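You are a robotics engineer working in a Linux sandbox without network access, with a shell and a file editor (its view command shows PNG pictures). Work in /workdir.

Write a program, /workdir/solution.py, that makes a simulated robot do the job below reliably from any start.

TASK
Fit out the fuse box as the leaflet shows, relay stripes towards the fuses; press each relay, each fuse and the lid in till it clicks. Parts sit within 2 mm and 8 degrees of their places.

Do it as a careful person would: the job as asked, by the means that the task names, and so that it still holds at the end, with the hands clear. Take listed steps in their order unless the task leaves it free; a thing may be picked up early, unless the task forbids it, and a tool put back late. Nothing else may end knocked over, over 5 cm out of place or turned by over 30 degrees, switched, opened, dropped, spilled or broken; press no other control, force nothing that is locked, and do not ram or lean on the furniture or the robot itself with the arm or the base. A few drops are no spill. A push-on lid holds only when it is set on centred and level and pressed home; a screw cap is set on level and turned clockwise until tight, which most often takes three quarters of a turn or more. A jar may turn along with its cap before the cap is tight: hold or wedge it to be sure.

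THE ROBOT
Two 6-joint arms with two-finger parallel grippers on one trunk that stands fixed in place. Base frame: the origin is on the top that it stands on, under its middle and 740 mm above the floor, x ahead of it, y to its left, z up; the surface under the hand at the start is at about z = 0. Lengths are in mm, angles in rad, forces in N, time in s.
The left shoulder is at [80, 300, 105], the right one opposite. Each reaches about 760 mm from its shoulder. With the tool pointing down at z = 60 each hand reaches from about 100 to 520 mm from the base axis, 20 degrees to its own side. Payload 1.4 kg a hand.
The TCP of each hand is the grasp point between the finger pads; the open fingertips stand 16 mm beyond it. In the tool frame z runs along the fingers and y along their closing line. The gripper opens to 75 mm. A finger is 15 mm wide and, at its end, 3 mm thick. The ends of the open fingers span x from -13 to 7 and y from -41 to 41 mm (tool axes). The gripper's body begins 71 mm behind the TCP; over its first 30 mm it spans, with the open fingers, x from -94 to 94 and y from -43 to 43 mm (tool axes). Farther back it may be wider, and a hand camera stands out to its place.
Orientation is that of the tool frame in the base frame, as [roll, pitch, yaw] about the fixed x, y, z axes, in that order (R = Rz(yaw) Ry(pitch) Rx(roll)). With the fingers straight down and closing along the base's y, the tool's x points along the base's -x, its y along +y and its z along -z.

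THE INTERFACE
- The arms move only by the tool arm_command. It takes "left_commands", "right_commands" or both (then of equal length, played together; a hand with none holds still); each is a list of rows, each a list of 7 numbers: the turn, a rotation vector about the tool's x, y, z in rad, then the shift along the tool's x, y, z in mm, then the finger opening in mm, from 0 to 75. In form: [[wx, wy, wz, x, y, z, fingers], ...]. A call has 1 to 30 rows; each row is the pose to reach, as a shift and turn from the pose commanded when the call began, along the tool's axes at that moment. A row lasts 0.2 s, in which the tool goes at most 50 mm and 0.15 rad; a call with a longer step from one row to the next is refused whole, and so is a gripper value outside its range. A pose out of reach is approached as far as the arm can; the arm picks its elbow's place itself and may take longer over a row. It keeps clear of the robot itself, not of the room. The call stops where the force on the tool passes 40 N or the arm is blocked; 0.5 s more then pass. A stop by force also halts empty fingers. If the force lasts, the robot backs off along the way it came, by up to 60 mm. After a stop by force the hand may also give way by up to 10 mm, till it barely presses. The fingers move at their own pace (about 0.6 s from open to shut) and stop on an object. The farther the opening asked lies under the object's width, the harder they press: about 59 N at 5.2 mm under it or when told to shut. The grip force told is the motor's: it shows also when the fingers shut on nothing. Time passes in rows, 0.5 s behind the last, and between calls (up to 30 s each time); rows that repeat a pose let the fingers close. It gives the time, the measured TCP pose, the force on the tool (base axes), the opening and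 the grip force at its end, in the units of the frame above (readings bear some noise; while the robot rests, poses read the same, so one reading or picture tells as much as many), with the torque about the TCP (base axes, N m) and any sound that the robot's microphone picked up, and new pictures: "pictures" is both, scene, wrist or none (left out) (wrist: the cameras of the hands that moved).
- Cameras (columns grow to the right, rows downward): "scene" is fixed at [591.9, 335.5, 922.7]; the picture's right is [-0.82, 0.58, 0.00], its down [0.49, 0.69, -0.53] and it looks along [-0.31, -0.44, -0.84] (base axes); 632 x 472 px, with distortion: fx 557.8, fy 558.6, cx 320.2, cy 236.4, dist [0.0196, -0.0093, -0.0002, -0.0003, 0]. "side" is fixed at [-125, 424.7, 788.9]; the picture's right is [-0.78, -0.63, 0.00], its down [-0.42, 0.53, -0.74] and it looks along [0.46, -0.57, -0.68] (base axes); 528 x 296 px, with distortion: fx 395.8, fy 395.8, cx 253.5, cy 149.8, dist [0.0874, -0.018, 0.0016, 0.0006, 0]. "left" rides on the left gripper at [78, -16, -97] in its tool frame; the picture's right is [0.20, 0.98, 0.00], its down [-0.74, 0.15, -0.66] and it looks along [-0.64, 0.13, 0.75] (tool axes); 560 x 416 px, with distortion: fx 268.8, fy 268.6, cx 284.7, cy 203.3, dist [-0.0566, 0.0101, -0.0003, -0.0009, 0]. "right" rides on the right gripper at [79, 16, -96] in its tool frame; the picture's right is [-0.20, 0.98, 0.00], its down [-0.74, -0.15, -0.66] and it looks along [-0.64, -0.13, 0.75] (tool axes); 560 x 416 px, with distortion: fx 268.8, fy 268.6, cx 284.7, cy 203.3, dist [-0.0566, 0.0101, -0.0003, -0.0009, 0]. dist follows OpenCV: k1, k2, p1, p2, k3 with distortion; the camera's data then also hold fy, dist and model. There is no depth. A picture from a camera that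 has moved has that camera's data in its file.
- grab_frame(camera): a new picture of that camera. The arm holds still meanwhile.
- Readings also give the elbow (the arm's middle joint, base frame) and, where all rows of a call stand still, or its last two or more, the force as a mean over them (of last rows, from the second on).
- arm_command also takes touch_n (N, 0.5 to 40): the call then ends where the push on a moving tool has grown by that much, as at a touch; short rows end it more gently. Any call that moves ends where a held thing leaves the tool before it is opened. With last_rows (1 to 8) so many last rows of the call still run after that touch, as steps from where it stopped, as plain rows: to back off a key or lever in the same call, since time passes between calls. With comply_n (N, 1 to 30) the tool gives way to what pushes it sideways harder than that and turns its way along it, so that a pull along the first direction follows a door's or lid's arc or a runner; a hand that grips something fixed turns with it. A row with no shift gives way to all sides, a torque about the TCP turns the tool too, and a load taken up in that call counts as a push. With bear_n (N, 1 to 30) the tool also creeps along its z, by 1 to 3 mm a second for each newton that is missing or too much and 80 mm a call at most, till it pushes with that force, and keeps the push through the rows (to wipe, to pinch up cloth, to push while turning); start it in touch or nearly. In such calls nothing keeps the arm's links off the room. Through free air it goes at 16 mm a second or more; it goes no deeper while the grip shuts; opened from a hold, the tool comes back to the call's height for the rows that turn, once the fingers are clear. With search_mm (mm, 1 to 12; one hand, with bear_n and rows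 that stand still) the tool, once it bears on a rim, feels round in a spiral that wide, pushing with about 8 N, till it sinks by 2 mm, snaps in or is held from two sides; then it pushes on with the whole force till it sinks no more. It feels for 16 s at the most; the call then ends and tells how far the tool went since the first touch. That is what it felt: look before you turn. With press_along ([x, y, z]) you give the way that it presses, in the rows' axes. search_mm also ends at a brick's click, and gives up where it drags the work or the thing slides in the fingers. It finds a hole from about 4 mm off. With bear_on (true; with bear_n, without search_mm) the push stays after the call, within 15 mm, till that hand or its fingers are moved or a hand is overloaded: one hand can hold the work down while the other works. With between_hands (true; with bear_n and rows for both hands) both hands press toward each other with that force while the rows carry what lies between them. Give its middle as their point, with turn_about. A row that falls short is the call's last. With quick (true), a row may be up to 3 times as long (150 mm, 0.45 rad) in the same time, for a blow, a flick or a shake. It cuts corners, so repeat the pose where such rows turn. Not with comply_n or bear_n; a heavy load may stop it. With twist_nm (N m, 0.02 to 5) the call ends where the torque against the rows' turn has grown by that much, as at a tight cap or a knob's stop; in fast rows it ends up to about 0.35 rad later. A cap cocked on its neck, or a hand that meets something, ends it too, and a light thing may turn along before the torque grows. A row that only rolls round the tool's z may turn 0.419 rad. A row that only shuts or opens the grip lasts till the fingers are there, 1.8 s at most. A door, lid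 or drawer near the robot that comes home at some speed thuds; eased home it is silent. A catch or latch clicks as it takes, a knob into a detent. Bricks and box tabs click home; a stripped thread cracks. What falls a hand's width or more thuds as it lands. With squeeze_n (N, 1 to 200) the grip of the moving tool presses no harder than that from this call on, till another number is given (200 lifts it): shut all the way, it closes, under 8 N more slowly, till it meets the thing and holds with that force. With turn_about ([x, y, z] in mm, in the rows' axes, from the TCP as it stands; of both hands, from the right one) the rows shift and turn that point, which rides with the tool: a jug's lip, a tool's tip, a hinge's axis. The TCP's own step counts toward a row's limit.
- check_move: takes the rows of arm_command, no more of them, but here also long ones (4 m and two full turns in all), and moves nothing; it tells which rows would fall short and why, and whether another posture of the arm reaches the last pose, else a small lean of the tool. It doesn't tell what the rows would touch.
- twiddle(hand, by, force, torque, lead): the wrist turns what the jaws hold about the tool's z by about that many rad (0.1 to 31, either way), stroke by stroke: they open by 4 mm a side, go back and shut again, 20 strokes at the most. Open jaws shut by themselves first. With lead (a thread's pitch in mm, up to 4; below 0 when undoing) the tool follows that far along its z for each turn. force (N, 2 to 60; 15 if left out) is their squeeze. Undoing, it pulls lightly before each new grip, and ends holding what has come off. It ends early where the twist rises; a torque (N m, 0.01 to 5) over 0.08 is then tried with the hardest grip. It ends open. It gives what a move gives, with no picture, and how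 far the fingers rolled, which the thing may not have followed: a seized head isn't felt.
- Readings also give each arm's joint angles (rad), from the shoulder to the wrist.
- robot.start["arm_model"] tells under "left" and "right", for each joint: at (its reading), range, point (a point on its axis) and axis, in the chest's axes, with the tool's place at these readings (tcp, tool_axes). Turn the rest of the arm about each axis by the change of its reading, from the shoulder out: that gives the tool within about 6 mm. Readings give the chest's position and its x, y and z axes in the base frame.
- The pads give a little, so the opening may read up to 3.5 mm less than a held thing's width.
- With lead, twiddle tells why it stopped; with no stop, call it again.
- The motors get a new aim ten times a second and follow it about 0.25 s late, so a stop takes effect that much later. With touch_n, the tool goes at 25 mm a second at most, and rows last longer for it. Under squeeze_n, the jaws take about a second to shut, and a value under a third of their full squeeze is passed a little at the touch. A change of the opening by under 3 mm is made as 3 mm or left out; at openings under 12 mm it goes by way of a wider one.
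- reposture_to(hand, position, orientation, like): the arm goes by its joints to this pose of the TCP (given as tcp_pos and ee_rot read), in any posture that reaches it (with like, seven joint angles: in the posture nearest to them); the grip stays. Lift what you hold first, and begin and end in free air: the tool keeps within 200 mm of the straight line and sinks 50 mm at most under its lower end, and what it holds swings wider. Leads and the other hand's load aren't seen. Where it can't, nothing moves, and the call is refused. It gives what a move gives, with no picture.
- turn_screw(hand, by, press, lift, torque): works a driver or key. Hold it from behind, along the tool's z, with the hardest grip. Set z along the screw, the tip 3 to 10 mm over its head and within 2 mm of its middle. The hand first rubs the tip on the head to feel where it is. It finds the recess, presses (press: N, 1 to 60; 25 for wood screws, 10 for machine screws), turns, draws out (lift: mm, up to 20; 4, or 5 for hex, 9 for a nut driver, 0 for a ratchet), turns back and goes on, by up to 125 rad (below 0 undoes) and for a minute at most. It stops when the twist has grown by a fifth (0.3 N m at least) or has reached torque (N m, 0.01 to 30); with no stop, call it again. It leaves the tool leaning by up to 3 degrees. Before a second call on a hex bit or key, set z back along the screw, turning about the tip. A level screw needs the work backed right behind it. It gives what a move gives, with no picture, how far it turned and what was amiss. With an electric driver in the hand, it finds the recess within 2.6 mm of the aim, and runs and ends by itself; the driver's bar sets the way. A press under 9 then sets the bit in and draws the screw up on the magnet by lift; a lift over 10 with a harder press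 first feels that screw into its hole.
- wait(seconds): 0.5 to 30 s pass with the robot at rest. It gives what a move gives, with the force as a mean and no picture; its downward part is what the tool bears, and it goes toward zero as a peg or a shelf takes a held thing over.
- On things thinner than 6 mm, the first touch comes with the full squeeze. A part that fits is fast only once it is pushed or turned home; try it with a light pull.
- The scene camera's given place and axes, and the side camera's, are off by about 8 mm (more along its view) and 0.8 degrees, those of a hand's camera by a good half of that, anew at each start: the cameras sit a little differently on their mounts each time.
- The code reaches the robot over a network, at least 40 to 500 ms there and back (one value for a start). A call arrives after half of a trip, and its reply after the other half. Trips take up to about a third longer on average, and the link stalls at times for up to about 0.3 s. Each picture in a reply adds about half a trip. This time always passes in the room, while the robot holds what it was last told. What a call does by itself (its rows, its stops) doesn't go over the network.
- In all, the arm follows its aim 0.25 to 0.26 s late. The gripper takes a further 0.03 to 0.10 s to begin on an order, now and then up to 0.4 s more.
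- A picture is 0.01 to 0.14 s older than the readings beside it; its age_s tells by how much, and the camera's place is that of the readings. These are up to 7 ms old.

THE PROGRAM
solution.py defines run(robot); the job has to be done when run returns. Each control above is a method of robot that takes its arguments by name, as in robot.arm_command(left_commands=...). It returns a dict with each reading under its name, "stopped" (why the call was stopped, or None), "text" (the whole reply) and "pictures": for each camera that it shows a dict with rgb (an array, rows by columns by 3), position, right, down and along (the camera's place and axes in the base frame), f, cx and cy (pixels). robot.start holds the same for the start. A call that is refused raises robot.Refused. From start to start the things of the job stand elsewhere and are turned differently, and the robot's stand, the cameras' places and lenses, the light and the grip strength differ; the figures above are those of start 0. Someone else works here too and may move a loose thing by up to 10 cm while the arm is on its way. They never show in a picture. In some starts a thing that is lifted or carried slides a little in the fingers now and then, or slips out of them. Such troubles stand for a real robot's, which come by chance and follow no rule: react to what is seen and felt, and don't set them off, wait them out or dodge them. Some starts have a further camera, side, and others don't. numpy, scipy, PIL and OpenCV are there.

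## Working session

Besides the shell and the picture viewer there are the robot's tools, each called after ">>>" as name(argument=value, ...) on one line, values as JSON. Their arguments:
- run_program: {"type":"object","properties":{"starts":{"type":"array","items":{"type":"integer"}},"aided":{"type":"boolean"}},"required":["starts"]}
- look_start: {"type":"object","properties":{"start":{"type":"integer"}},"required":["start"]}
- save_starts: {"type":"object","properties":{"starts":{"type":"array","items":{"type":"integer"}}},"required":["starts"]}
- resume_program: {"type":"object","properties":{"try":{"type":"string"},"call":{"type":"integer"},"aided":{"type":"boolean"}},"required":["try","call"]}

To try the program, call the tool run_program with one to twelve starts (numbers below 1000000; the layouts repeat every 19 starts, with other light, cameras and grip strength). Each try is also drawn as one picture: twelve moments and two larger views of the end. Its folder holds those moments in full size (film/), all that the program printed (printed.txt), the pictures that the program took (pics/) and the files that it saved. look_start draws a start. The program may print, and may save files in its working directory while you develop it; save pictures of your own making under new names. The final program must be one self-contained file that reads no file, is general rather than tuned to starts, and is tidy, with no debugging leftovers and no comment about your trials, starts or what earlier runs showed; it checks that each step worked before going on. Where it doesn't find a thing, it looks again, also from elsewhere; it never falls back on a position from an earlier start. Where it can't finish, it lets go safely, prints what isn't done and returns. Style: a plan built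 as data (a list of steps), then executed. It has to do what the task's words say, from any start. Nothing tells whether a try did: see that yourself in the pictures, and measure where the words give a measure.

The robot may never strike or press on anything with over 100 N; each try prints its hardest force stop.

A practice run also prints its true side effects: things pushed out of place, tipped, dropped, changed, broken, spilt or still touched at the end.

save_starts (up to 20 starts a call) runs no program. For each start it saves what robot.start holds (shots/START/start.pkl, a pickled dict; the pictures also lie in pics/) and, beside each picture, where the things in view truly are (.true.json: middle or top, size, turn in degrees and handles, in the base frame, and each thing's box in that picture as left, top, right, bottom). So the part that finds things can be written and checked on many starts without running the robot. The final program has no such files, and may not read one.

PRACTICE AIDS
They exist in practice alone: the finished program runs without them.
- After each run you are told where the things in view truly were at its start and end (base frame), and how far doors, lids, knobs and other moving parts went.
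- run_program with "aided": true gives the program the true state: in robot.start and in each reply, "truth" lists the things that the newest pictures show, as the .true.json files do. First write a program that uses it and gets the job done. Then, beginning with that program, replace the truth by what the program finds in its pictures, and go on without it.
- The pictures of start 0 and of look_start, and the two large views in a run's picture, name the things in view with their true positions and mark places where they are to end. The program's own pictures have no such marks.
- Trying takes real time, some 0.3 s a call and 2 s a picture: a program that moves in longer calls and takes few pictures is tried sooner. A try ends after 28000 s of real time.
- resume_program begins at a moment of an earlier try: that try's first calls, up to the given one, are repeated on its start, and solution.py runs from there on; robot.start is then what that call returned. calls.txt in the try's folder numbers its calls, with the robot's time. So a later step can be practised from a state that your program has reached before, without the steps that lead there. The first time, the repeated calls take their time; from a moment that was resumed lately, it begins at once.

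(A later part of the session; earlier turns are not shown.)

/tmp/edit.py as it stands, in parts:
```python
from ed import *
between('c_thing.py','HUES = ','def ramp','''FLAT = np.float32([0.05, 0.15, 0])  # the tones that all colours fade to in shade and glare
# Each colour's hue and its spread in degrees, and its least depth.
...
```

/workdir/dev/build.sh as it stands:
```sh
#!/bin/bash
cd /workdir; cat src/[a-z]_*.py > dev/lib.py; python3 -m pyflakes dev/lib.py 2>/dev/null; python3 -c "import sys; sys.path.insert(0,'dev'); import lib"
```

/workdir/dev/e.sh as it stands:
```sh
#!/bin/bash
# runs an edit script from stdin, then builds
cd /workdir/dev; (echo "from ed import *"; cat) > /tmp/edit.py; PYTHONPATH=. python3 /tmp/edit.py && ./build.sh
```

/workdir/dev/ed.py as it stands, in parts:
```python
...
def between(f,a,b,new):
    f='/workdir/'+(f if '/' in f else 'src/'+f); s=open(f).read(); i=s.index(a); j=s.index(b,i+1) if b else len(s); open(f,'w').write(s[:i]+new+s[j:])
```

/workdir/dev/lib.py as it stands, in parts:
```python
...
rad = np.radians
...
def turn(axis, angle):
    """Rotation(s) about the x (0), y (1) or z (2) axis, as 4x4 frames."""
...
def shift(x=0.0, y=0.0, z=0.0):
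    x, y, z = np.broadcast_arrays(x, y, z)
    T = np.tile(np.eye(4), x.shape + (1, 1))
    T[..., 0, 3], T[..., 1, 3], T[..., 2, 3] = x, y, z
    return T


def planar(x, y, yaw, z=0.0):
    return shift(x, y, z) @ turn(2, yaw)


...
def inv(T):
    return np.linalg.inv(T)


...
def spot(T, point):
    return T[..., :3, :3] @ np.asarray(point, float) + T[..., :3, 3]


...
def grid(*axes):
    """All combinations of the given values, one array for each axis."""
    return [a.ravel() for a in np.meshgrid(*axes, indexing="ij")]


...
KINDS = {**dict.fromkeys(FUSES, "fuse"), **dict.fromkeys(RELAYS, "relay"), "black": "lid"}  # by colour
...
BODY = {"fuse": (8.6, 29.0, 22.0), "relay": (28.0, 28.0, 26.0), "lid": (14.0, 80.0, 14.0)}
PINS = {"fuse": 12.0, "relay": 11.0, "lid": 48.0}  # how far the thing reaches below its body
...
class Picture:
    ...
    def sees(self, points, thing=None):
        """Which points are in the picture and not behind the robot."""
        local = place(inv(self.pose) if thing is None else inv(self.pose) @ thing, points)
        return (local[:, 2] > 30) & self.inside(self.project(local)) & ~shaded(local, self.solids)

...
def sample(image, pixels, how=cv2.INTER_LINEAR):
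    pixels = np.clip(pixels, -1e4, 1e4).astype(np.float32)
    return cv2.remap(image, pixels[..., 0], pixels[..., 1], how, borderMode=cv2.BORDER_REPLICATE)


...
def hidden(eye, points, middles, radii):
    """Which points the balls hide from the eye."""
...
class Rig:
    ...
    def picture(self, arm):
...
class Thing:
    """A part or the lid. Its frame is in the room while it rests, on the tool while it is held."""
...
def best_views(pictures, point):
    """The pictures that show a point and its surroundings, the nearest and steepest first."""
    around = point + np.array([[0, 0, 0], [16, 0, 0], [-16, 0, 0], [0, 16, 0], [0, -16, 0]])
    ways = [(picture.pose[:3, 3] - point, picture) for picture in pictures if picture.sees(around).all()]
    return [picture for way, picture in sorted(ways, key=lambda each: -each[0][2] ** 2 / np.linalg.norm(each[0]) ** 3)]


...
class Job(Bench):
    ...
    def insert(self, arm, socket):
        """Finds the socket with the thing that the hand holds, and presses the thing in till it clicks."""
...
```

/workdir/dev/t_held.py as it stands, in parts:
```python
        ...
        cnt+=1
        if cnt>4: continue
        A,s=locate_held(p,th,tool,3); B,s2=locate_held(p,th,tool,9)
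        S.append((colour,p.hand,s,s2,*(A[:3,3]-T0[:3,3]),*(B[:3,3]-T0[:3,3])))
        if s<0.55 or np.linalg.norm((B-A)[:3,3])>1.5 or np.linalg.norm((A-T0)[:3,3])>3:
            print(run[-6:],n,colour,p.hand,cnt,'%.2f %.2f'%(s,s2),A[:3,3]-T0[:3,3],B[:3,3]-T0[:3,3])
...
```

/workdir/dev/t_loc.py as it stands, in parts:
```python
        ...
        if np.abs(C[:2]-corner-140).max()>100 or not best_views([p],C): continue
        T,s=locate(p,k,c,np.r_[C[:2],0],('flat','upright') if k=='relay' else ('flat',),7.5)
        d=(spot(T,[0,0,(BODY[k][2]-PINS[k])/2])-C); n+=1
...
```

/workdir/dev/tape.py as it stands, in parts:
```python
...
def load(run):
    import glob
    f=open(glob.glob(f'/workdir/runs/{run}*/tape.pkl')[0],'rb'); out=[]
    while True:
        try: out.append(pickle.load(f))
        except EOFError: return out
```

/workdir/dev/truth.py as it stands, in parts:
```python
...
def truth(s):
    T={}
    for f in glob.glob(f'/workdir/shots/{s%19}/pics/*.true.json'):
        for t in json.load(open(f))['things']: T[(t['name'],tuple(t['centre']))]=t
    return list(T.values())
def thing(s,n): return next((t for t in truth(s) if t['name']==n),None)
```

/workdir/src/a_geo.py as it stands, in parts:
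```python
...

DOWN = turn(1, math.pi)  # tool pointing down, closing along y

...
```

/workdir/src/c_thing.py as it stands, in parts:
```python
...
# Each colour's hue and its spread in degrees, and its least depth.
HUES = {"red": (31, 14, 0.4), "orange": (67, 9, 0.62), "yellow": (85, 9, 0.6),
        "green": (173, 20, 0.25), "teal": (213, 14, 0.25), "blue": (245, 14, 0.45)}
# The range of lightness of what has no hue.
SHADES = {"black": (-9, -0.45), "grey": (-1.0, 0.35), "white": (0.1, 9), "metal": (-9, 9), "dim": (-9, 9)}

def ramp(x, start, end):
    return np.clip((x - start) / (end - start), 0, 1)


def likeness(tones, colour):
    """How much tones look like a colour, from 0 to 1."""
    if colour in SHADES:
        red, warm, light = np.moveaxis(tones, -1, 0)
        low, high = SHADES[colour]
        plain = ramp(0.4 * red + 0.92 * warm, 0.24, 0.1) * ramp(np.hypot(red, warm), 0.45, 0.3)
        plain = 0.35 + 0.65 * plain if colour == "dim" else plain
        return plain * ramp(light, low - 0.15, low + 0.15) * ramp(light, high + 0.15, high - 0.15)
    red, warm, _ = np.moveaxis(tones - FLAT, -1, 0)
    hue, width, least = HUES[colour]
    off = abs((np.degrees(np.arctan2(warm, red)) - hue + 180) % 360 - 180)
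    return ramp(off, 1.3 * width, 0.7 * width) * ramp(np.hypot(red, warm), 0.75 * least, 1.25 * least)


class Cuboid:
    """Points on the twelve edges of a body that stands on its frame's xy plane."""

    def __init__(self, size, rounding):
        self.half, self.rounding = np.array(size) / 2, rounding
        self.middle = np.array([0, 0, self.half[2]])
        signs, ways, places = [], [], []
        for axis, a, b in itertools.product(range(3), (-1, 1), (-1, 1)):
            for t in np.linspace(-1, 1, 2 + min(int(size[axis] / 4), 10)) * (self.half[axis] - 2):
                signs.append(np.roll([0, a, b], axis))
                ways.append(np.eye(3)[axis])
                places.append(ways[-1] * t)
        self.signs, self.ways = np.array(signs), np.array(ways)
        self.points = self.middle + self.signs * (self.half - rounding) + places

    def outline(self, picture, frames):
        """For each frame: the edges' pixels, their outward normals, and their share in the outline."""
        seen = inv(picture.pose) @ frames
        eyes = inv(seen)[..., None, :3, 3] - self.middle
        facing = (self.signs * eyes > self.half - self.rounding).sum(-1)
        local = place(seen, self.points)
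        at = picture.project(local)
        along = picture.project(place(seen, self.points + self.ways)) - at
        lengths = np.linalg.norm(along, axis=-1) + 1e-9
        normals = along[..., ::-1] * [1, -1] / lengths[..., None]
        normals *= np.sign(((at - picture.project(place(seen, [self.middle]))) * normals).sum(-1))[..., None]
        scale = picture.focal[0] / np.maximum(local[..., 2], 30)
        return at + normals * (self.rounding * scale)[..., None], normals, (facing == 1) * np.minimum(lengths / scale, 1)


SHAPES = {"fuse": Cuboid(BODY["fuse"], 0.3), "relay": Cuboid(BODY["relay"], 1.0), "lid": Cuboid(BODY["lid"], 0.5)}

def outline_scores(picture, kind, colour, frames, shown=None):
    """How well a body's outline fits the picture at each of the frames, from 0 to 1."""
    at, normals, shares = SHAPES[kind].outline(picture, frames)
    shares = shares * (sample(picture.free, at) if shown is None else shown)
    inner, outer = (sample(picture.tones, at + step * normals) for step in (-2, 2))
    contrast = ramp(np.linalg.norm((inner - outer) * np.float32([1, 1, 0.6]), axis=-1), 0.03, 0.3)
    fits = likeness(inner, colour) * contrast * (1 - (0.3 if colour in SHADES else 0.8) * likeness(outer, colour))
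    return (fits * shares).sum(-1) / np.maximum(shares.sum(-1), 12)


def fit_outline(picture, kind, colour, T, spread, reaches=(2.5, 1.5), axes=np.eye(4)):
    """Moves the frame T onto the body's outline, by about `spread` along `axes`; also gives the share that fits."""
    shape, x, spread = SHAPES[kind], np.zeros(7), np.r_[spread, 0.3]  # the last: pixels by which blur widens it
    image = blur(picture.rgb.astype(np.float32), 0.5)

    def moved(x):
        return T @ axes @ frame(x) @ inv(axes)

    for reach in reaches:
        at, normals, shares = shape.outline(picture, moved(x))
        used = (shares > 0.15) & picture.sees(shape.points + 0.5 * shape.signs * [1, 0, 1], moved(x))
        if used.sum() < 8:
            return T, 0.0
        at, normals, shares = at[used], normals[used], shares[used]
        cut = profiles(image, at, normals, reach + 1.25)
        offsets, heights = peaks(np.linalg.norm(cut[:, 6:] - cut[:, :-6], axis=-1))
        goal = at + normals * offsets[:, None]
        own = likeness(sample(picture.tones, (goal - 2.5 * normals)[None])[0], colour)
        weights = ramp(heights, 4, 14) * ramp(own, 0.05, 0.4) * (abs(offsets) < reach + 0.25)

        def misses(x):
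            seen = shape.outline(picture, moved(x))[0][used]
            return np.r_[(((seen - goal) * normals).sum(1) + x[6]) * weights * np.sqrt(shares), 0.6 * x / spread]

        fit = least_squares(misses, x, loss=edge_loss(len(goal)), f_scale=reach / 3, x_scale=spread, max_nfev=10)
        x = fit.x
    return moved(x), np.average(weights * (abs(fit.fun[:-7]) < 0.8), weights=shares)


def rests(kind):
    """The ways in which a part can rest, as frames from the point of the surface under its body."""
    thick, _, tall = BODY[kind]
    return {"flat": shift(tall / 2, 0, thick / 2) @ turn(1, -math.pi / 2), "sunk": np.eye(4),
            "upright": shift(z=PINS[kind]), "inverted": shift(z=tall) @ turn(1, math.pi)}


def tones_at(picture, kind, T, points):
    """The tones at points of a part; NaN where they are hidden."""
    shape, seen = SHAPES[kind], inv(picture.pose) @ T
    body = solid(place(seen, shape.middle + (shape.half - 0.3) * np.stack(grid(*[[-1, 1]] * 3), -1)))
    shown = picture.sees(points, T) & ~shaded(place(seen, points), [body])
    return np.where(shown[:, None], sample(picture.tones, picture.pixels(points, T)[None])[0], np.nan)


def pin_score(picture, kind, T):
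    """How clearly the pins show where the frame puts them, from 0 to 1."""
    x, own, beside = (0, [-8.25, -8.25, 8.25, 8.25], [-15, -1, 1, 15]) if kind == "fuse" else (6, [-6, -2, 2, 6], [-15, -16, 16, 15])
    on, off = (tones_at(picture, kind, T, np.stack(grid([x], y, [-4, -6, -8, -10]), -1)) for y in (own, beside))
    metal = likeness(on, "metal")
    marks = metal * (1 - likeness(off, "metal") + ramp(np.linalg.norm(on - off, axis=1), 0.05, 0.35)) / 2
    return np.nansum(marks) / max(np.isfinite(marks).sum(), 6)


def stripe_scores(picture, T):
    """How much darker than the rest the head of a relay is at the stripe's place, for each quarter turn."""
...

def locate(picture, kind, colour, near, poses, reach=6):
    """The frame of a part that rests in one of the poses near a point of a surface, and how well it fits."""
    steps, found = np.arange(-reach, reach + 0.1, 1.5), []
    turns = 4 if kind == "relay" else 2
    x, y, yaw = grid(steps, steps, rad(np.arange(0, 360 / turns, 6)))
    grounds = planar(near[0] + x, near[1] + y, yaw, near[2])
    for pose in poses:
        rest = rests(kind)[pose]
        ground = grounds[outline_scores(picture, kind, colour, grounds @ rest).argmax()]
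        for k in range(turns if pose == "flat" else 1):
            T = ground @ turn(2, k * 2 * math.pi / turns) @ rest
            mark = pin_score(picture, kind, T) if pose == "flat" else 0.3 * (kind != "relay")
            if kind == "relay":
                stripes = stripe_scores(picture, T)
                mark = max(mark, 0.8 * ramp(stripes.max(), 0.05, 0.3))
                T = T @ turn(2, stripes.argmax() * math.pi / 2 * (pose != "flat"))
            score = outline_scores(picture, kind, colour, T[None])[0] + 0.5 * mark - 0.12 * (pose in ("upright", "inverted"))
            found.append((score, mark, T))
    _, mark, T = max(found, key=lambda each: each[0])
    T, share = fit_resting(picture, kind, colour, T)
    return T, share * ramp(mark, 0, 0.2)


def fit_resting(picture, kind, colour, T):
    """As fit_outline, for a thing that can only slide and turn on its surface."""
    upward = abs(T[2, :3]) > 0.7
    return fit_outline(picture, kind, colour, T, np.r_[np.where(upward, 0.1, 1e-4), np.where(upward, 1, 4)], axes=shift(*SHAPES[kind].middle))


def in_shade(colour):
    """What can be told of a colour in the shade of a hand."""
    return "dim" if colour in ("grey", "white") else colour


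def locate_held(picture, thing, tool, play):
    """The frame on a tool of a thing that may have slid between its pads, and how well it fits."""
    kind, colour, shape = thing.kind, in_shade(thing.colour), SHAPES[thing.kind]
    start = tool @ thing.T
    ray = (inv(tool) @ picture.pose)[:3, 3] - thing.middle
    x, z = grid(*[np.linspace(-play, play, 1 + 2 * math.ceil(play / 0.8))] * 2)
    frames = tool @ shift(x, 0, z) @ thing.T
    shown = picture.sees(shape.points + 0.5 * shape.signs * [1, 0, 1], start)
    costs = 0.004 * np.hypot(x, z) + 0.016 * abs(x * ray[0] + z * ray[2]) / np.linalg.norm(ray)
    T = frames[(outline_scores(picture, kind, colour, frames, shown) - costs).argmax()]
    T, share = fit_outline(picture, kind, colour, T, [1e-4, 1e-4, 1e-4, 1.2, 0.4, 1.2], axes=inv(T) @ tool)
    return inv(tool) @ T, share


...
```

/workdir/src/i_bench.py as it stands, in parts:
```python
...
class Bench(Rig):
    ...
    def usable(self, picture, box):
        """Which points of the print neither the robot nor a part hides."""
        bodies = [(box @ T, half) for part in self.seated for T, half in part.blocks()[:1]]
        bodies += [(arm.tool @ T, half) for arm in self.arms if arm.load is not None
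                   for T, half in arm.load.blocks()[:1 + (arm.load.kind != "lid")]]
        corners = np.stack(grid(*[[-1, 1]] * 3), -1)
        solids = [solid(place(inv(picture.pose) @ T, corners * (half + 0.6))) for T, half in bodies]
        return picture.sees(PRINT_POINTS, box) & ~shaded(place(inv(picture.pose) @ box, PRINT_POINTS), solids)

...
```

View /workdir/v/a.png

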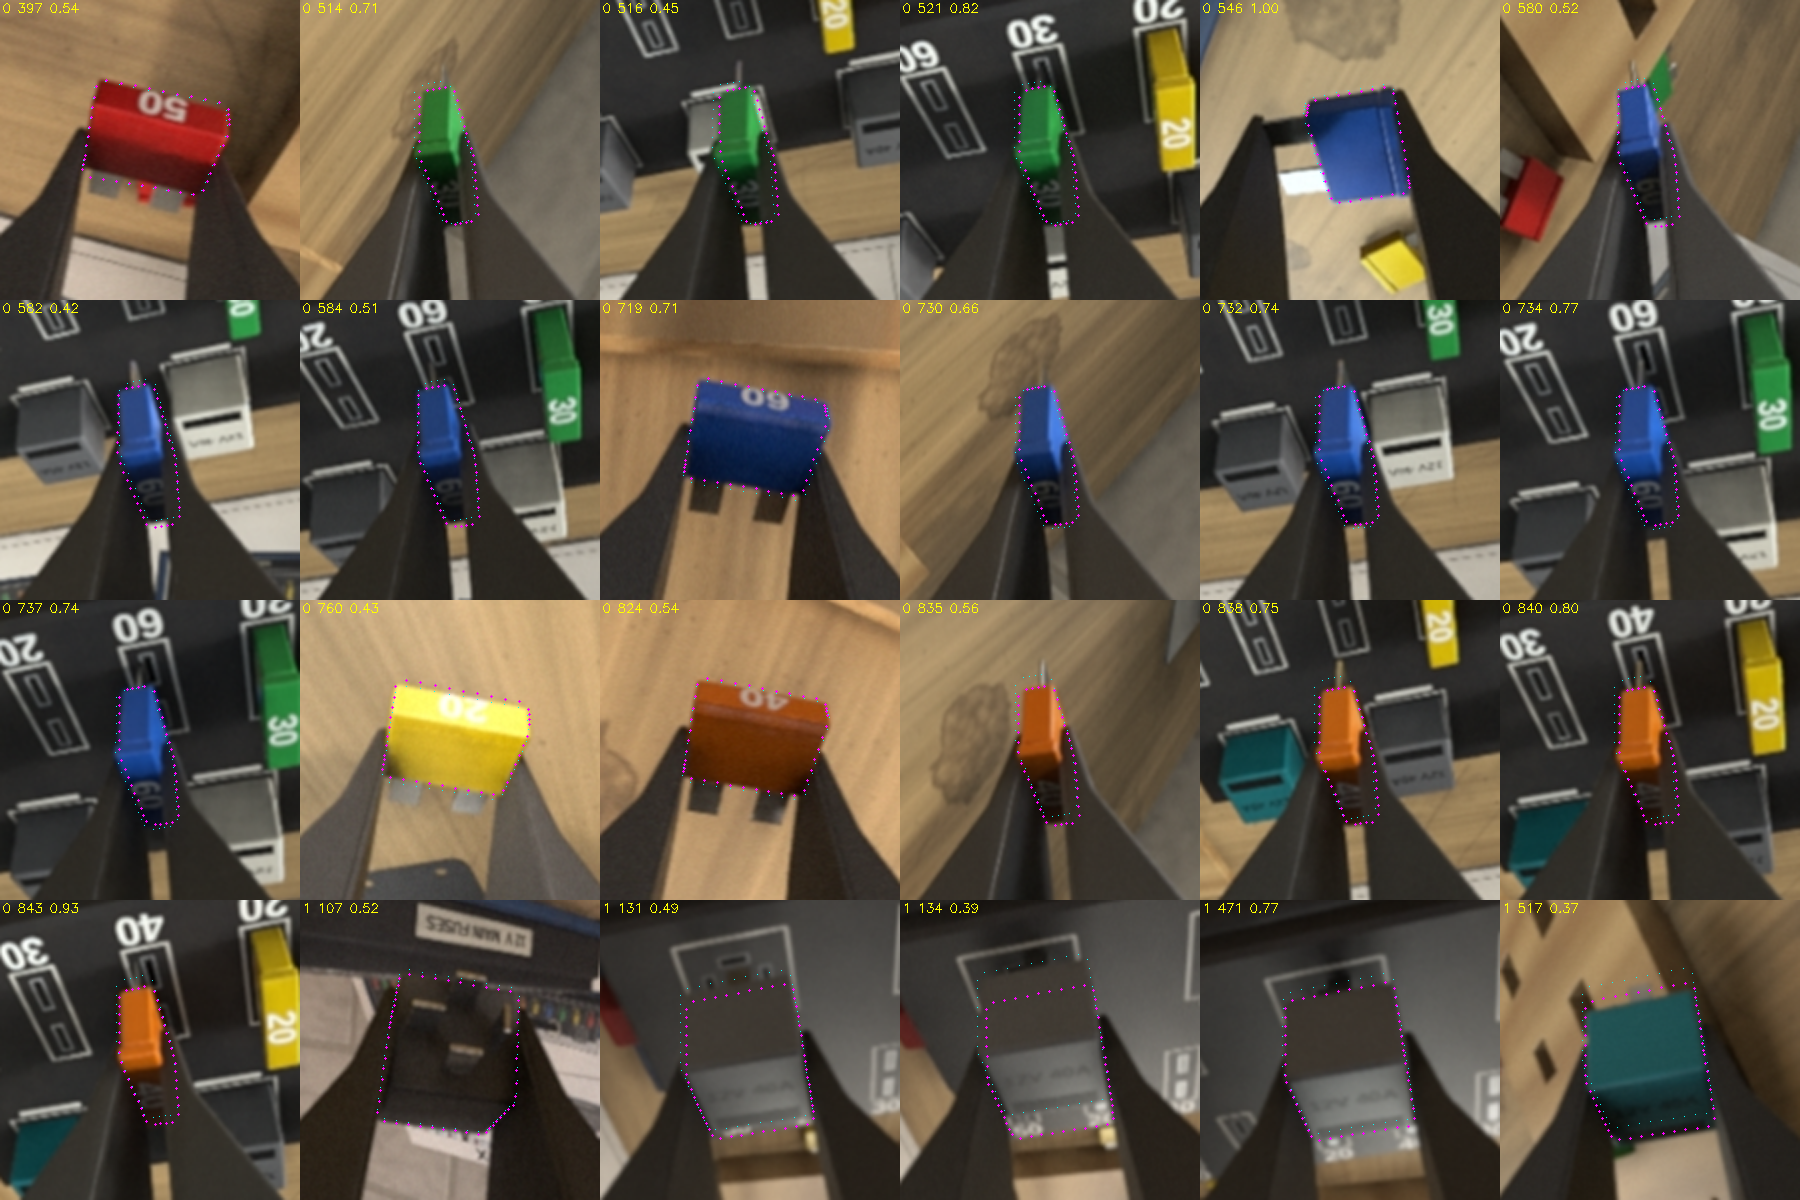

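```bash
cd /workdir; dev/e.sh <<'E'
between('c_thing.py','def locate_held',None,'''def locate_held(picture, thing, tool):
    """The frame on a tool of a thing that may have slid between its pads, and how well it fits."""
    colour, shape, T = in_shade(thing.colour), SHAPES[thing.kind], tool @ thing.T
    ray = thing.middle - (inv(tool) @ picture.pose)[:3, 3]
    axes = tool @ turn(1, math.atan2(ray[0], ray[2]))  # a slide along their z doesn't show
    slides = np.arange(-12, 12.1, 0.5)
    frames = axes @ shift(slides) @ inv(axes) @ T
    shown = picture.sees(shape.points + 0.5 * shape.signs * [1, 0, 1], T)
    costs = 0.09 * ramp(abs(slides), 0.5, 2.5) + 0.004 * abs(slides)
    T = frames[(outline_scores(picture, thing.kind, colour, frames, shown) - costs).argmax()]
    T, share = fit_outline(picture, thing.kind, colour, T, [FIXED] * 3 + [0.5, 0.3, FIXED], axes=inv(T) @ axes)
    return inv(tool) @ T, share


def locate_offered(picture, thing, T):
    """The frame of a thing that the other hand holds near the frame T, and how well it fits."""
    colour, shape = in_shade(thing.colour), SHAPES[thing.kind]
    x, y = grid(*[np.arange(-7, 7.1, 1)] * 2)
    frames = picture.pose @ shift(x, y) @ inv(picture.pose) @ T
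    shown = picture.sees(shape.points + 0.5 * shape.signs, T)
    T = frames[(outline_scores(picture, thing.kind, colour, frames, shown) - 0.015 * np.hypot(x, y)).argmax()]
    return fit_outline(picture, thing.kind, colour, T, [FIXED] * 3 + [1, 1, 0.1], axes=inv(T) @ picture.pose)
''')
sub('c_thing.py','def fit_outline','FIXED = 1e-4  # the spread of what a fit is to leave alone\n\n\ndef fit_outline')
sub('c_thing.py','np.where(upward, 0.1, 1e-4)','np.where(upward, 0.1, FIXED)')
sub('dev/t_held.py','A,s=locate_held(p,th,tool,3); B,s2=locate_held(p,th,tool,9)','A,s=B,s2=locate_held(p,th,tool)')
sub('dev/t_held.py','s<0.55 or','s<0.4 or')
sub('dev/t_held.py','[:3,3])>3:','[:3,3])>2:')
sub('dev/t_held.py','if cnt>4','if cnt>6')
E
python3 dev/t_held.py 029
```

```text
start0 411 red right 1 0.71 0.71 [-1.9 -0.1 -1.2] [-1.9 -0.1 -1.2]
start0 413 red right 2 0.75 0.75 [-1.7  0.2 -1.1] [-1.7  0.2 -1.1]
start0 415 red right 3 0.69 0.69 [-2.   0.2 -1.2] [-2.   0.2 -1.2]
start0 418 red right 4 0.96 0.96 [-1.9  0.1 -1.2] [-1.9  0.1 -1.2]
start0 454 yellow right 1 0.68 0.68 [-1.7  0.3 -1.1] [-1.7  0.3 -1.1]
start0 760 yellow left 1 0.58 0.58 [-5.4  0.1 -3.3] [-5.4  0.1 -3.3]
start0 775 yellow right 1 0.55 0.55 [-1.7  0.  -1.1] [-1.7  0.  -1.1]
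start0 778 yellow right 2 0.60 0.60 [-1.8  0.2 -1.2] [-1.8  0.2 -1.2]
start0 835 orange right 1 0.56 0.56 [-2.5  0.1 -1.6] [-2.5  0.1 -1.6]
start0 838 orange right 2 0.60 0.60 [-2.4  0.4 -1.5] [-2.4  0.4 -1.5]
start0 840 orange right 3 0.80 0.80 [-2.3  0.5 -1.5] [-2.3  0.5 -1.5]
start0 843 orange right 4 0.68 0.68 [-2.3  0.2 -1.5] [-2.3  0.2 -1.5]
start0 848 orange right 5 0.88 0.88 [-2.2  0.1 -1.4] [-2.2  0.1 -1.4]
start0 853 orange right 6 0.93 0.93 [-2.2  0.  -1.4] [-2.2  0.  -1.4]
start1 193 white right 2 0.67 0.67 [-1.8 -0.  -1.2] [-1.8 -0.  -1.2]
start1 195 white right 3 0.75 0.75 [-2.1 -0.1 -1.4] [-2.1 -0.1 -1.4]
start1 198 white right 4 0.76 0.76 [-1.9 -0.  -1.3] [-1.9 -0.  -1.3]
start1 211 white right 5 0.81 0.81 [-1.8 -0.  -1.1] [-1.8 -0.  -1.1]
start1 213 white right 6 0.74 0.74 [-2.3  0.1 -1.5] [-2.3  0.1 -1.5]
start1 464 grey right 1 0.74 0.74 [-1.8 -0.  -1.2] [-1.8 -0.  -1.2]
start1 466 grey right 2 0.87 0.87 [-1.8  0.  -1.2] [-1.8  0.  -1.2]
start1 468 grey right 3 0.72 0.72 [-1.8  0.1 -1.2] [-1.8  0.1 -1.2]
start1 476 grey right 5 0.66 0.66 [-1.8  0.3 -1.2] [-1.8  0.3 -1.2]
start1 481 grey right 6 0.77 0.77 [-1.7  0.1 -1.1] [-1.7  0.1 -1.1]
start1 517 teal right 1 0.60 0.60 [-4.8 -0.2 -3.2] [-4.8 -0.2 -3.2]
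start1 622 red right 5 0.39 0.39 [0.3 0.3 0.2] [0.3 0.3 0.2]
start1 627 red right 6 0.31 0.31 [0.2 0.3 0.1] [0.2 0.3 0.1]
start1 702 red right 2 0.28 0.28 [-0.5 -0.6 -0.3] [-0.5 -0.6 -0.3]
start1 704 red right 3 0.33 0.33 [-0.6 -0.5 -0.4] [-0.6 -0.5 -0.4]
start1 707 red right 4 0.38 0.38 [-0.6 -0.6 -0.4] [-0.6 -0.6 -0.4]
start1 732 yellow left 2 0.38 0.38 [-0.1  0.1 -0. ] [-0.1  0.1 -0. ]
start1 743 yellow right 1 0.52 0.52 [-1.9 -0.  -1.3] [-1.9 -0.  -1.3]
start1 745 yellow right 2 0.40 0.40 [-2.2  0.  -1.5] [-2.2  0.  -1.5]
start1 750 yellow right 4 0.41 0.41 [-2.2  0.  -1.5] [-2.2  0.  -1.5]
start1 755 yellow right 5 0.40 0.40 [-2.2  0.  -1.6] [-2.2  0.  -1.6]
start3 530 green left 1 0.74 0.74 [3.5 0.6 2.4] [3.5 0.6 2.4]
start3 567 green right 2 0.40 0.40 [2.  0.5 1.4] [2.  0.5 1.4]
start3 569 green right 3 0.58 0.58 [1.8 0.4 1.2] [1.8 0.4 1.2]
start3 572 green right 4 0.67 0.67 [1.9 0.4 1.3] [1.9 0.4 1.3]
start3 585 green right 5 0.57 0.57 [2.4 0.7 1.7] [2.4 0.7 1.7]
start3 587 green right 6 0.70 0.70 [1.8 0.5 1.3] [1.8 0.5 1.3]
start3 648 green right 1 0.30 0.30 [1.  0.1 0.7] [1.  0.1 0.7]
start3 655 green right 4 0.39 0.39 [2.3 0.6 1.6] [2.3 0.6 1.6]
start4 140 grey right 1 0.76 0.76 [-1.6 -0.5 -1.1] [-1.6 -0.5 -1.1]
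start4 142 grey right 2 0.92 0.92 [-1.6 -0.7 -1.1] [-1.6 -0.7 -1.1]
start4 144 grey right 3 0.82 0.82 [-1.6 -0.6 -1.1] [-1.6 -0.6 -1.1]
start4 147 grey right 4 0.91 0.91 [-1.7 -0.5 -1.2] [-1.7 -0.5 -1.2]
red left 8 share min 0.45 med 0.63 mean [0.2 0.1 0.1] sd [0.5 0.1 0.3]
red right 20 share min 0.28 med 0.50 mean [-0.5  0.2 -0.3] sd [0.7 0.4 0.5]
yellow left 8 share min 0.38 med 0.66 mean [-0.5  0.1 -0.3] sd [1.9 0.1 1.2]
yellow right 18 share min 0.40 med 0.67 mean [-1.5  0.2 -1. ] sd [0.5 0.2 0.3]
green left 9 share min 0.53 med 0.67 mean [0.6 0.1 0.4] sd [1.1 0.2 0.7]
green right 16 share min 0.30 med 0.58 mean [0.9 0.5 0.7] sd [1.3 0.2 0.9]
blue left 4 share min 0.57 med 0.65 mean [0.5 0.  0.3] sd [0.3 0.1 0.2]
blue right 11 share min 0.46 med 0.60 mean [-0.6  0.1 -0.4] sd [0.5 0.4 0.3]
orange left 3 share min 0.51 med 0.59 mean [0.4 0.  0.3] sd [0.1 0.1 0.1]
orange right 6 share min 0.56 med 0.74 mean [-2.3  0.2 -1.5] sd [0.1 0.2 0.1]
grey left 20 share min 0.51 med 0.73 mean [-0.1  0.1 -0.1] sd [0.3 0.2 0.2]
grey right 35 share min 0.58 med 0.82 mean [-0.8  0.  -0.6] sd [0.7 0.3 0.5]
white left 16 share min 0.57 med 0.80 mean [-0.2  0.2 -0.2] sd [0.4 0.3 0.3]
white right 22 share min 0.60 med 0.91 mean [-0.5  0.1 -0.3] sd [0.9 0.2 0.6]
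teal left 10 share min 0.66 med 0.77 mean [-0.2  0.1 -0.1] sd [0.5 0.2 0.4]
teal right 15 share min 0.60 med 0.81 mean [-0.7  0.  -0.5] sd [1.1 0.1 0.8]
```

```bash
cd /workdir; dev/e.sh <<'E'
sub('c_thing.py','"yellow": (85, 9, 0.6)','"yellow": (89, 13, 0.5)')
sub('c_thing.py',', "dim": (-9, 9)}','}')
sub('c_thing.py','''        plain = 0.35 + 0.65 * plain if colour == "dim" else plain\n''','')
sub('c_thing.py','''class Cuboid:''','''def own_likeness(tones, colour, held):
    """As likeness; the shade of a hand leaves less to tell a held thing's colour by."""
    if not held:
        return likeness(tones, colour)
    return 0.3 + 0.7 * likeness(tones, "metal" if colour in ("grey", "white") else colour)


class Cuboid:''')
between('c_thing.py','def in_shade','def locate_held','')
sub('c_thing.py','def outline_scores(picture, kind, colour, frames, shown=None):','def outline_scores(picture, kind, colour, frames, shown=None, held=False):')
sub('c_thing.py','fits = likeness(inner, colour) * contrast','fits = own_likeness(inner, colour, held) * contrast')
sub('c_thing.py','def fit_outline(picture, kind, colour, T, spread, reaches=(2.5, 1.5), axes=np.eye(4)):','def fit_outline(picture, kind, colour, T, spread, axes, held=False):')
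sub('c_thing.py','''    for reach in reaches:
        at, normals, shares = shape''','''    for reach in (2.5, 1.5):
        at, normals, shares = shape''')
sub('c_thing.py','own = likeness(sample(picture.tones, (goal - 2.5 * normals)[None])[0], colour)','own = own_likeness(sample(picture.tones, (goal - 2.5 * normals)[None])[0], colour, held)')
sub('c_thing.py','colour, shape, T = in_shade(thing.colour), SHAPES','colour, shape, T = thing.colour, SHAPES')
sub('c_thing.py','colour, shape = in_shade(thing.colour), SHAPES','colour, shape = thing.colour, SHAPES')
sub('c_thing.py','frames, shown) -','frames, shown, True) -',0)
sub('c_thing.py','axes=inv(T) @ axes)','inv(T) @ axes, True)')
sub('c_thing.py','axes=inv(T) @ picture.pose)','inv(T) @ picture.pose, True)')
sub('dev/t_held.py','[:3,3])>2:','[:3,3])>2.8:')
E
python3 dev/t_held.py 029
```

```text
start0 835 orange right 1 0.61 0.61 [-2.4  0.1 -1.5] [-2.4  0.1 -1.5]
start1 517 teal right 1 0.75 0.75 [-4.6 -0.1 -3.1] [-4.6 -0.1 -3.1]
start1 610 red right 1 0.39 0.39 [0.2 0.1 0.2] [0.2 0.1 0.2]
start1 702 red right 2 0.40 0.40 [-0.6 -0.4 -0.4] [-0.6 -0.4 -0.4]
start3 442 red right 1 0.38 0.38 [-0.4 -0.1 -0.3] [-0.4 -0.1 -0.3]
start3 530 green left 1 0.74 0.74 [3.5 0.6 2.4] [3.5 0.6 2.4]
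start3 567 green right 2 0.60 0.60 [2.3 0.9 1.6] [2.3 0.9 1.6]
start3 585 green right 5 0.70 0.70 [2.4 0.8 1.7] [2.4 0.8 1.7]
red left 8 share min 0.48 med 0.65 mean [0.1 0.1 0.1] sd [0.5 0.1 0.3]
red right 20 share min 0.38 med 0.59 mean [-0.5  0.2 -0.3] sd [0.8 0.4 0.5]
yellow left 8 share min 0.41 med 0.71 mean [0.2 0.1 0.1] sd [0.4 0.1 0.3]
yellow right 18 share min 0.49 med 0.79 mean [-1.4  0.2 -0.9] sd [0.4 0.2 0.3]
green left 9 share min 0.51 med 0.71 mean [0.5 0.1 0.4] sd [1.1 0.2 0.8]
green right 16 share min 0.41 med 0.63 mean [0.9 0.6 0.7] sd [1.3 0.2 0.9]
blue left 4 share min 0.62 med 0.72 mean [0.4 0.  0.3] sd [0.3 0.1 0.2]
blue right 11 share min 0.51 med 0.65 mean [-0.5  0.1 -0.4] sd [0.5 0.4 0.3]
orange left 3 share min 0.71 med 0.72 mean [0.3 0.1 0.2] sd [0.1 0.1 0. ]
orange right 6 share min 0.61 med 0.77 mean [-2.3  0.2 -1.5] sd [0.1 0.2 0. ]
grey left 20 share min 0.49 med 0.73 mean [-0.1  0.1 -0.1] sd [0.3 0.2 0.2]
grey right 35 share min 0.57 med 0.82 mean [-0.8  0.  -0.6] sd [0.7 0.3 0.5]
white left 16 share min 0.57 med 0.81 mean [-0.2  0.2 -0.2] sd [0.4 0.3 0.3]
white right 22 share min 0.57 med 0.91 mean [-0.5  0.1 -0.3] sd [0.9 0.2 0.6]
teal left 10 share min 0.76 med 0.81 mean [-0.2  0.1 -0.1] sd [0.5 0.2 0.4]
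teal right 15 share min 0.67 med 0.84 mean [-0.7  0.  -0.5] sd [1.1 0.1 0.7]
```

View /workdir/v/a.png

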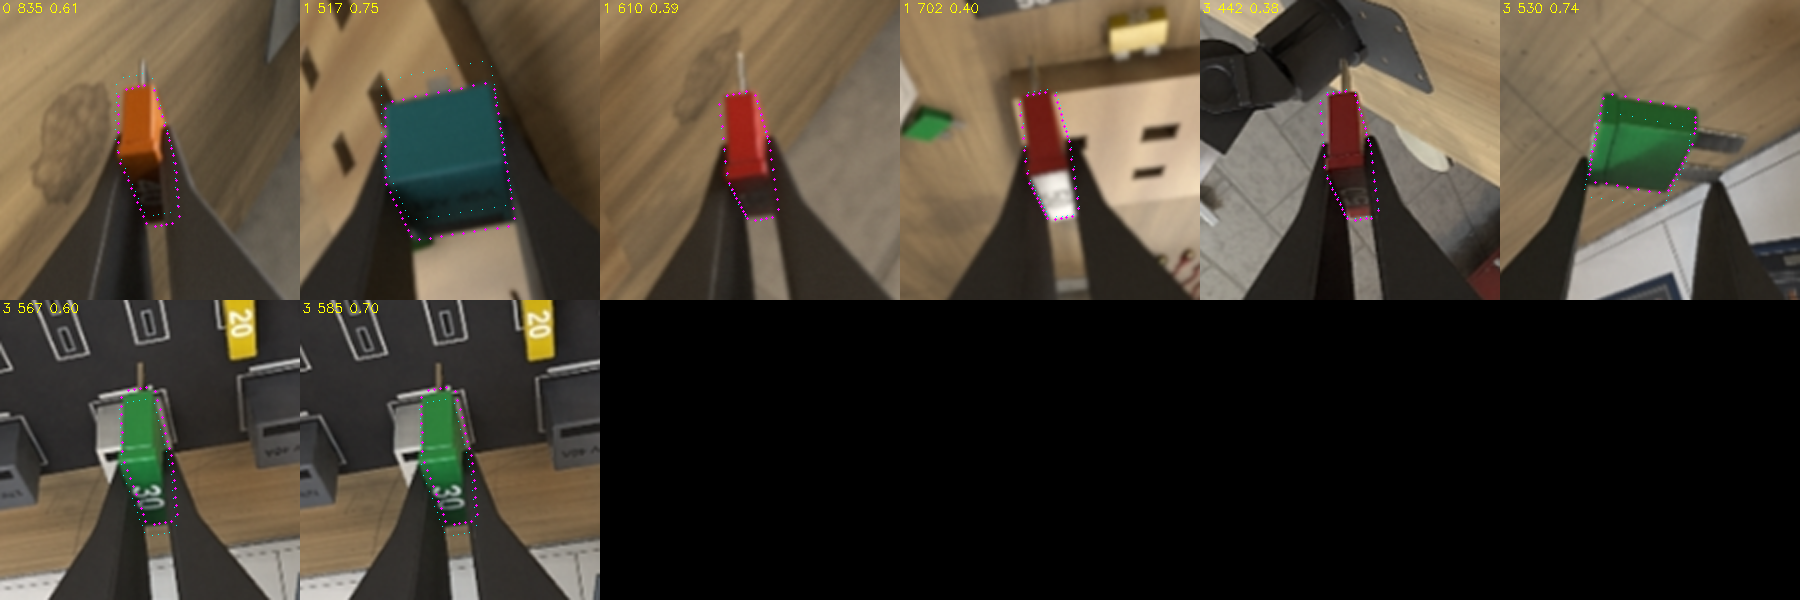

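```bash
cd /workdir; cat > dev/t_held2.py <<'E'
import sys,pickle,glob,re; sys.path.insert(0,'/workdir/dev')
from lib import *
import lib,truth
print([ (t['name'],t['size']) for t in truth.truth(0) if 'red fuse' in t['name'] or 'teal' in t['name']])
np.set_printoptions(precision=2,suppress=True,linewidth=200)
D=[]
for run in sorted(glob.glob(f'/workdir/runs/029*')):
    shuts=[int(l.split()[0]) for l in open(run+'/log.txt') if re.search(r' shut (left|right)',l)]
    k0=None
    for fn in sorted(glob.glob(run+'/d/*held*')):
        n=int(fn.split('/')[-1][:4]); p,colour,T,tool=pickle.load(open(fn,'rb'))
        k=max([s for s in shuts if s<n],default=-1)
        if k!=k0: k0=k; T0=T; cnt=0
        cnt+=1
        if cnt<=5 and p.hand=='right' and abs(T0[2,2])>.7: D.append((run[-1],p,colour,T0,tool))
for size in ((8.6,29,22),(8.0,29,22),(7.6,28.6,22),(7.2,28.2,22)):
    lib.SHAPES['fuse']=Cuboid(size,0.3); R={}
    for r,p,colour,T0,tool in D:
        if KINDS[colour]=='relay' and size[0]<8.5: continue
        A,s=locate_held(p,Thing(colour,T0),tool); R.setdefault((r,KINDS[colour]),[]).append((A[1,3]-T0[1,3],s))
    print(size,*['%s %s y%.2f sd%.2f s%.2f |'%(*k,np.mean(v,0)[0],np.std(v,0)[0],np.mean(v,0)[1]) for k,v in sorted(R.items())])
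E
python3 dev/t_held2.py
```

```text
[('red fuse', [9.0, 29.0, 34.0]), ('red fuse', [9.0, 29.0, 34.0]), ('teal relay', [28.0, 28.0, 37.0])]
(8.6, 29, 22) 0 fuse y0.20 sd0.21 s0.72 | 0 relay y0.09 sd0.16 s0.89 | 1 fuse y0.02 sd0.21 s0.58 | 1 relay y0.08 sd0.17 s0.74 | 3 fuse y0.32 sd0.19 s0.62 | 3 relay y0.00 sd0.14 s0.89 | 4 relay y-0.31 sd0.15 s0.90 |
(8.0, 29, 22) 0 fuse y0.17 sd0.35 s0.77 | 1 fuse y-0.09 sd0.21 s0.60 | 3 fuse y0.38 sd0.24 s0.67 |
(7.6, 28.6, 22) 0 fuse y0.10 sd0.34 s0.73 | 1 fuse y-0.21 sd0.24 s0.63 | 3 fuse y0.37 sd0.23 s0.68 |
(7.2, 28.2, 22) 0 fuse y0.01 sd0.29 s0.65 | 1 fuse y-0.32 sd0.28 s0.70 | 3 fuse y0.27 sd0.24 s0.62 |
```

```bash
cd /workdir; dev/e.sh <<'E'
between('c_thing.py','def locate(picture','def fit_resting','''def way_round(picture, kind, T, pose):
    """Of the turns about the upright that leave a body's outline alike, the one that its marks bear out, and how well."""
    turns, middle = 4 if kind == "relay" else 2, spot(T, SHAPES[kind].middle)
    frames = planar(*middle[:2], np.arange(turns) * 2 * math.pi / turns) @ shift(*-middle[:2]) @ T
    if pose in ("flat", "inverted"):
        marks = np.array([pin_score(picture, kind, each) for each in frames])
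    else:
        marks = np.full(turns, 0.3) if kind != "relay" else 0.6 * ramp(stripe_scores(picture, T), 0.05, 0.3)
    if kind == "relay" and pose == "flat":
        way = picture.pose[:3, 3] - middle
        facing = frames[:, :3, 2] @ way / np.linalg.norm(way) > 0.4
        marks += [0.3 * ramp(stripe_scores(picture, each).max(), 0.1, 0.3) if shown else 0 for each, shown in zip(frames, facing)]
    return frames[marks.argmax()], marks.max()


def locate(picture, kind, colour, near, poses, reach=6):
    """The frame of a part that rests in one of the poses near a point of a surface, and how well it fits."""
    steps, found = np.arange(-reach, reach + 0.1, 1.5), []
    x, y, yaw = grid(steps, steps, rad(np.arange(0, 90 if kind == "relay" else 180, 6)))
    for pose in poses:
        frames = planar(near[0] + x, near[1] + y, yaw, near[2]) @ rests(kind)[pose]
        T, _ = fit_resting(picture, kind, colour, frames[outline_scores(picture, kind, colour, frames).argmax()])
        T, mark = way_round(picture, kind, T, pose)
        score = outline_scores(picture, kind, colour, T[None])[0] + 0.5 * min(mark, 0.5) - 0.15 * (pose in ("upright", "inverted"))
        found.append((score, mark, T))
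    _, mark, T = max(found, key=lambda each: each[0])
    T, share = fit_resting(picture, kind, colour, T)
    return T, share * ramp(mark, 0, 0.2)


''')
sub('c_thing.py','axes=shift(*SHAPES[kind].middle))','shift(*SHAPES[kind].middle))')
sub('dev/t_loc.py',"('flat','upright') if k=='relay' else ('flat',)","('flat','upright','inverted') if len(sys.argv)>3 else ('flat',)")
E
time python3 dev/t_loc.py 029,028,027 relay; python3 dev/t_loc.py 029,028,027 fuse;  python3 dev/t_loc.py 029,028,027 relay all
```

```text
35 bad 1 low 1 2
37 bad 0 low 1 1
35 bad 6 low 2 8
real	0m5.516s
user	0m5.315s
sys	0m0.412s
```

View /workdir/v/a.png

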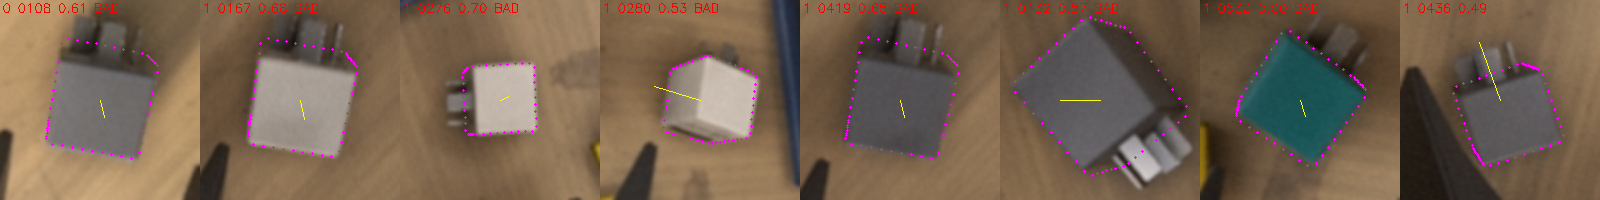

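```bash
cd /workdir; cat > /tmp/t.py <<'E'
import sys,pickle,glob; sys.path.insert(0,'/workdir/dev')
from lib import *
import lib
np.set_printoptions(precision=2,suppress=True,linewidth=200)
R=[]
for fn in sorted(sum([glob.glob(f'/workdir/runs/{r}*/d/*loose*') for r in ('029','028','027')],[])):
    pics,corner,found,holder,box,truth=pickle.load(open(fn,'rb'))
    if len(pics)>1: continue
    p=pics[0]
    for t in truth:
        c,k=(t['name'].split()+[''])[:2]
        if k not in ('relay','fuse') or t['name'].count(' ')>1 or t['centre'][2]>20: continue
        C=np.array(t['centre'],float)
        if np.abs(C[:2]-corner-140).max()>100 or not best_views([p],C): continue
        T,s=locate(p,k,c,np.r_[C[:2],0],('flat',),7.5)
        n=4 if k=='relay' else 2; m=spot(T,SHAPES[k].middle)
        F=planar(*m[:2], np.arange(n) * 2 * math.pi / n) @ shift(*-m[:2]) @ T
        w=p.pose[:3,3]-m; w/=np.linalg.norm(w)
        pins=np.array([pin_score(p,k,f) for f in F]); st=np.array([stripe_scores(p,f).max() if k=='relay' else 0 for f in F])
        d=np.linalg.norm(spot(F,[0,0,(BODY[k][2]-PINS[k])/2])[:,:2]-C[:2],axis=1); j=d.argmin()
        R.append((pins[j]-np.delete(pins,j).max(),fn[-27:-10],c,j,pins,st,F[:,:3,2]@w,round(s,2)))
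for r in sorted(R,key=lambda r:r[0])[:14]: print('%.2f'%r[0],*r[1:])
E
python3 /tmp/t.py
```

```text
-0.47 029_start1/d/0280 white 3 [0.81 0.   0.03 0.34] [0.   0.   0.14 0.29] [-0.55 -0.25  0.55  0.25] 0.53
0.05 029_start1/d/0432 teal 0 [0.45 0.   0.1  0.4 ] [0.49 0.08 0.   0.  ] [ 0.32  0.39 -0.32 -0.39] 0.88
0.17 029_start1/d/0530 teal 0 [0.4  0.15 0.1  0.22] [0.09 0.   0.   0.09] [ 0.3 -0.5 -0.3  0.5] 1.0
0.23 029_start1/d/0419 teal 0 [0.39 0.   0.   0.16] [0.   0.06 0.   0.  ] [-0.   0.4  0.  -0.4] 0.97
0.23 029_start1/d/0436 teal 0 [0.52 0.29 0.01 0.13] [0.32 0.06 0.   0.  ] [ 0.25  0.47 -0.25 -0.47] 0.92
0.31 029_start3/d/0124 grey 0 [0.36 0.   0.06 0.02] [0.   0.   0.02 0.03] [-0.19 -0.08  0.19  0.08] 0.72
0.32 029_start3/d/0291 teal 0 [0.72 0.4  0.01 0.04] [0.   0.   0.05 0.05] [-0.24 -0.38  0.24  0.38] 0.8
0.33 029_start1/d/0533 teal 0 [0.33 0.   0.   0.  ] [0.   0.   0.03 0.03] [-0.11 -0.15  0.11  0.15] 0.79
0.40 029_start0/d/0226 white 0 [0.46 0.06 0.   0.  ] [0.   0.   0.22 0.06] [-0.15 -0.16  0.15  0.16] 0.62
0.47 029_start1/d/0167 teal 0 [0.72 0.25 0.   0.25] [0.   0.05 0.03 0.  ] [-0.07  0.3   0.07 -0.3 ] 0.95
0.49 029_start3/d/0308 grey 0 [0.52 0.   0.03 0.01] [0.49 0.   0.   0.03] [ 0.26 -0.05 -0.26  0.05] 0.96
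0.50 029_start1/d/0276 white 0 [0.5 0.  0.  0. ] [0.   0.   0.03 0.04] [-0.16 -0.04  0.16  0.04] 0.73
0.52 029_start1/d/0526 teal 0 [0.54 0.   0.02 0.01] [0.   0.   0.18 0.27] [-0.23 -0.04  0.23  0.04] 0.71
0.53 029_start0/d/0329 teal 0 [0.67 0.   0.   0.14] [0.   0.   0.08 0.03] [-0.06 -0.11  0.06  0.11] 0.94
```

```bash
cd /workdir; dev/e.sh <<'E'
sub('c_thing.py','def tones_at(picture, kind, T, points):\n    """The tones at points of a part; NaN where they are hidden."""','def tones_at(picture, kind, T, points, rim=-0.3):\n    """The tones at points of a part; NaN where they are hidden, by its body with a rim round it too."""')
sub('c_thing.py','(shape.half - 0.3) * np.stack(grid(*[[-1, 1]] * 3), -1)','(shape.half + rim) * CORNERS')
sub('c_thing.py','[-4, -6, -8, -10]), -1))','[-4, -6, -8, -10]), -1), 2)')
sub('a_geo.py','DOWN = turn','CORNERS = np.stack(grid(*[[-1, 1]] * 3), -1)  # of a cube\nDOWN = turn')
sub('i_bench.py','        corners = np.stack(grid(*[[-1, 1]] * 3), -1)\n','')
sub('i_bench.py','corners * (half + 0.6)','CORNERS * (half + 0.6)')
E
python3 /tmp/t.py | head -8
```

```text
-0.66 029_start1/d/0280 white 3 [0.81 0.   0.   0.15] [0.   0.   0.14 0.29] [-0.55 -0.25  0.55  0.25] 0.53
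-0.08 029_start1/d/0432 teal 1 [0.41 0.33 0.   0.08] [0.   0.34 0.07 0.  ] [-0.4   0.32  0.4  -0.32] 0.47
0.07 029_start1/d/0530 teal 0 [0.22 0.15 0.1  0.  ] [0.09 0.   0.   0.09] [ 0.3 -0.5 -0.3  0.5] 1.0
0.23 029_start1/d/0419 teal 0 [0.39 0.   0.   0.16] [0.   0.06 0.   0.  ] [-0.   0.4  0.  -0.4] 0.97
0.24 029_start1/d/0436 teal 0 [0.37 0.   0.01 0.13] [0.32 0.06 0.   0.  ] [ 0.25  0.47 -0.25 -0.47] 0.92
0.32 029_start3/d/0291 teal 0 [0.72 0.4  0.   0.  ] [0.   0.   0.05 0.05] [-0.24 -0.38  0.24  0.38] 0.8
0.33 029_start3/d/0124 grey 0 [0.36 0.   0.03 0.02] [0.   0.   0.02 0.03] [-0.19 -0.08  0.19  0.08] 0.72
0.33 029_start1/d/0533 teal 0 [0.33 0.   0.   0.  ] [0.   0.   0.03 0.03] [-0.11 -0.15  0.11  0.15] 0.79
```

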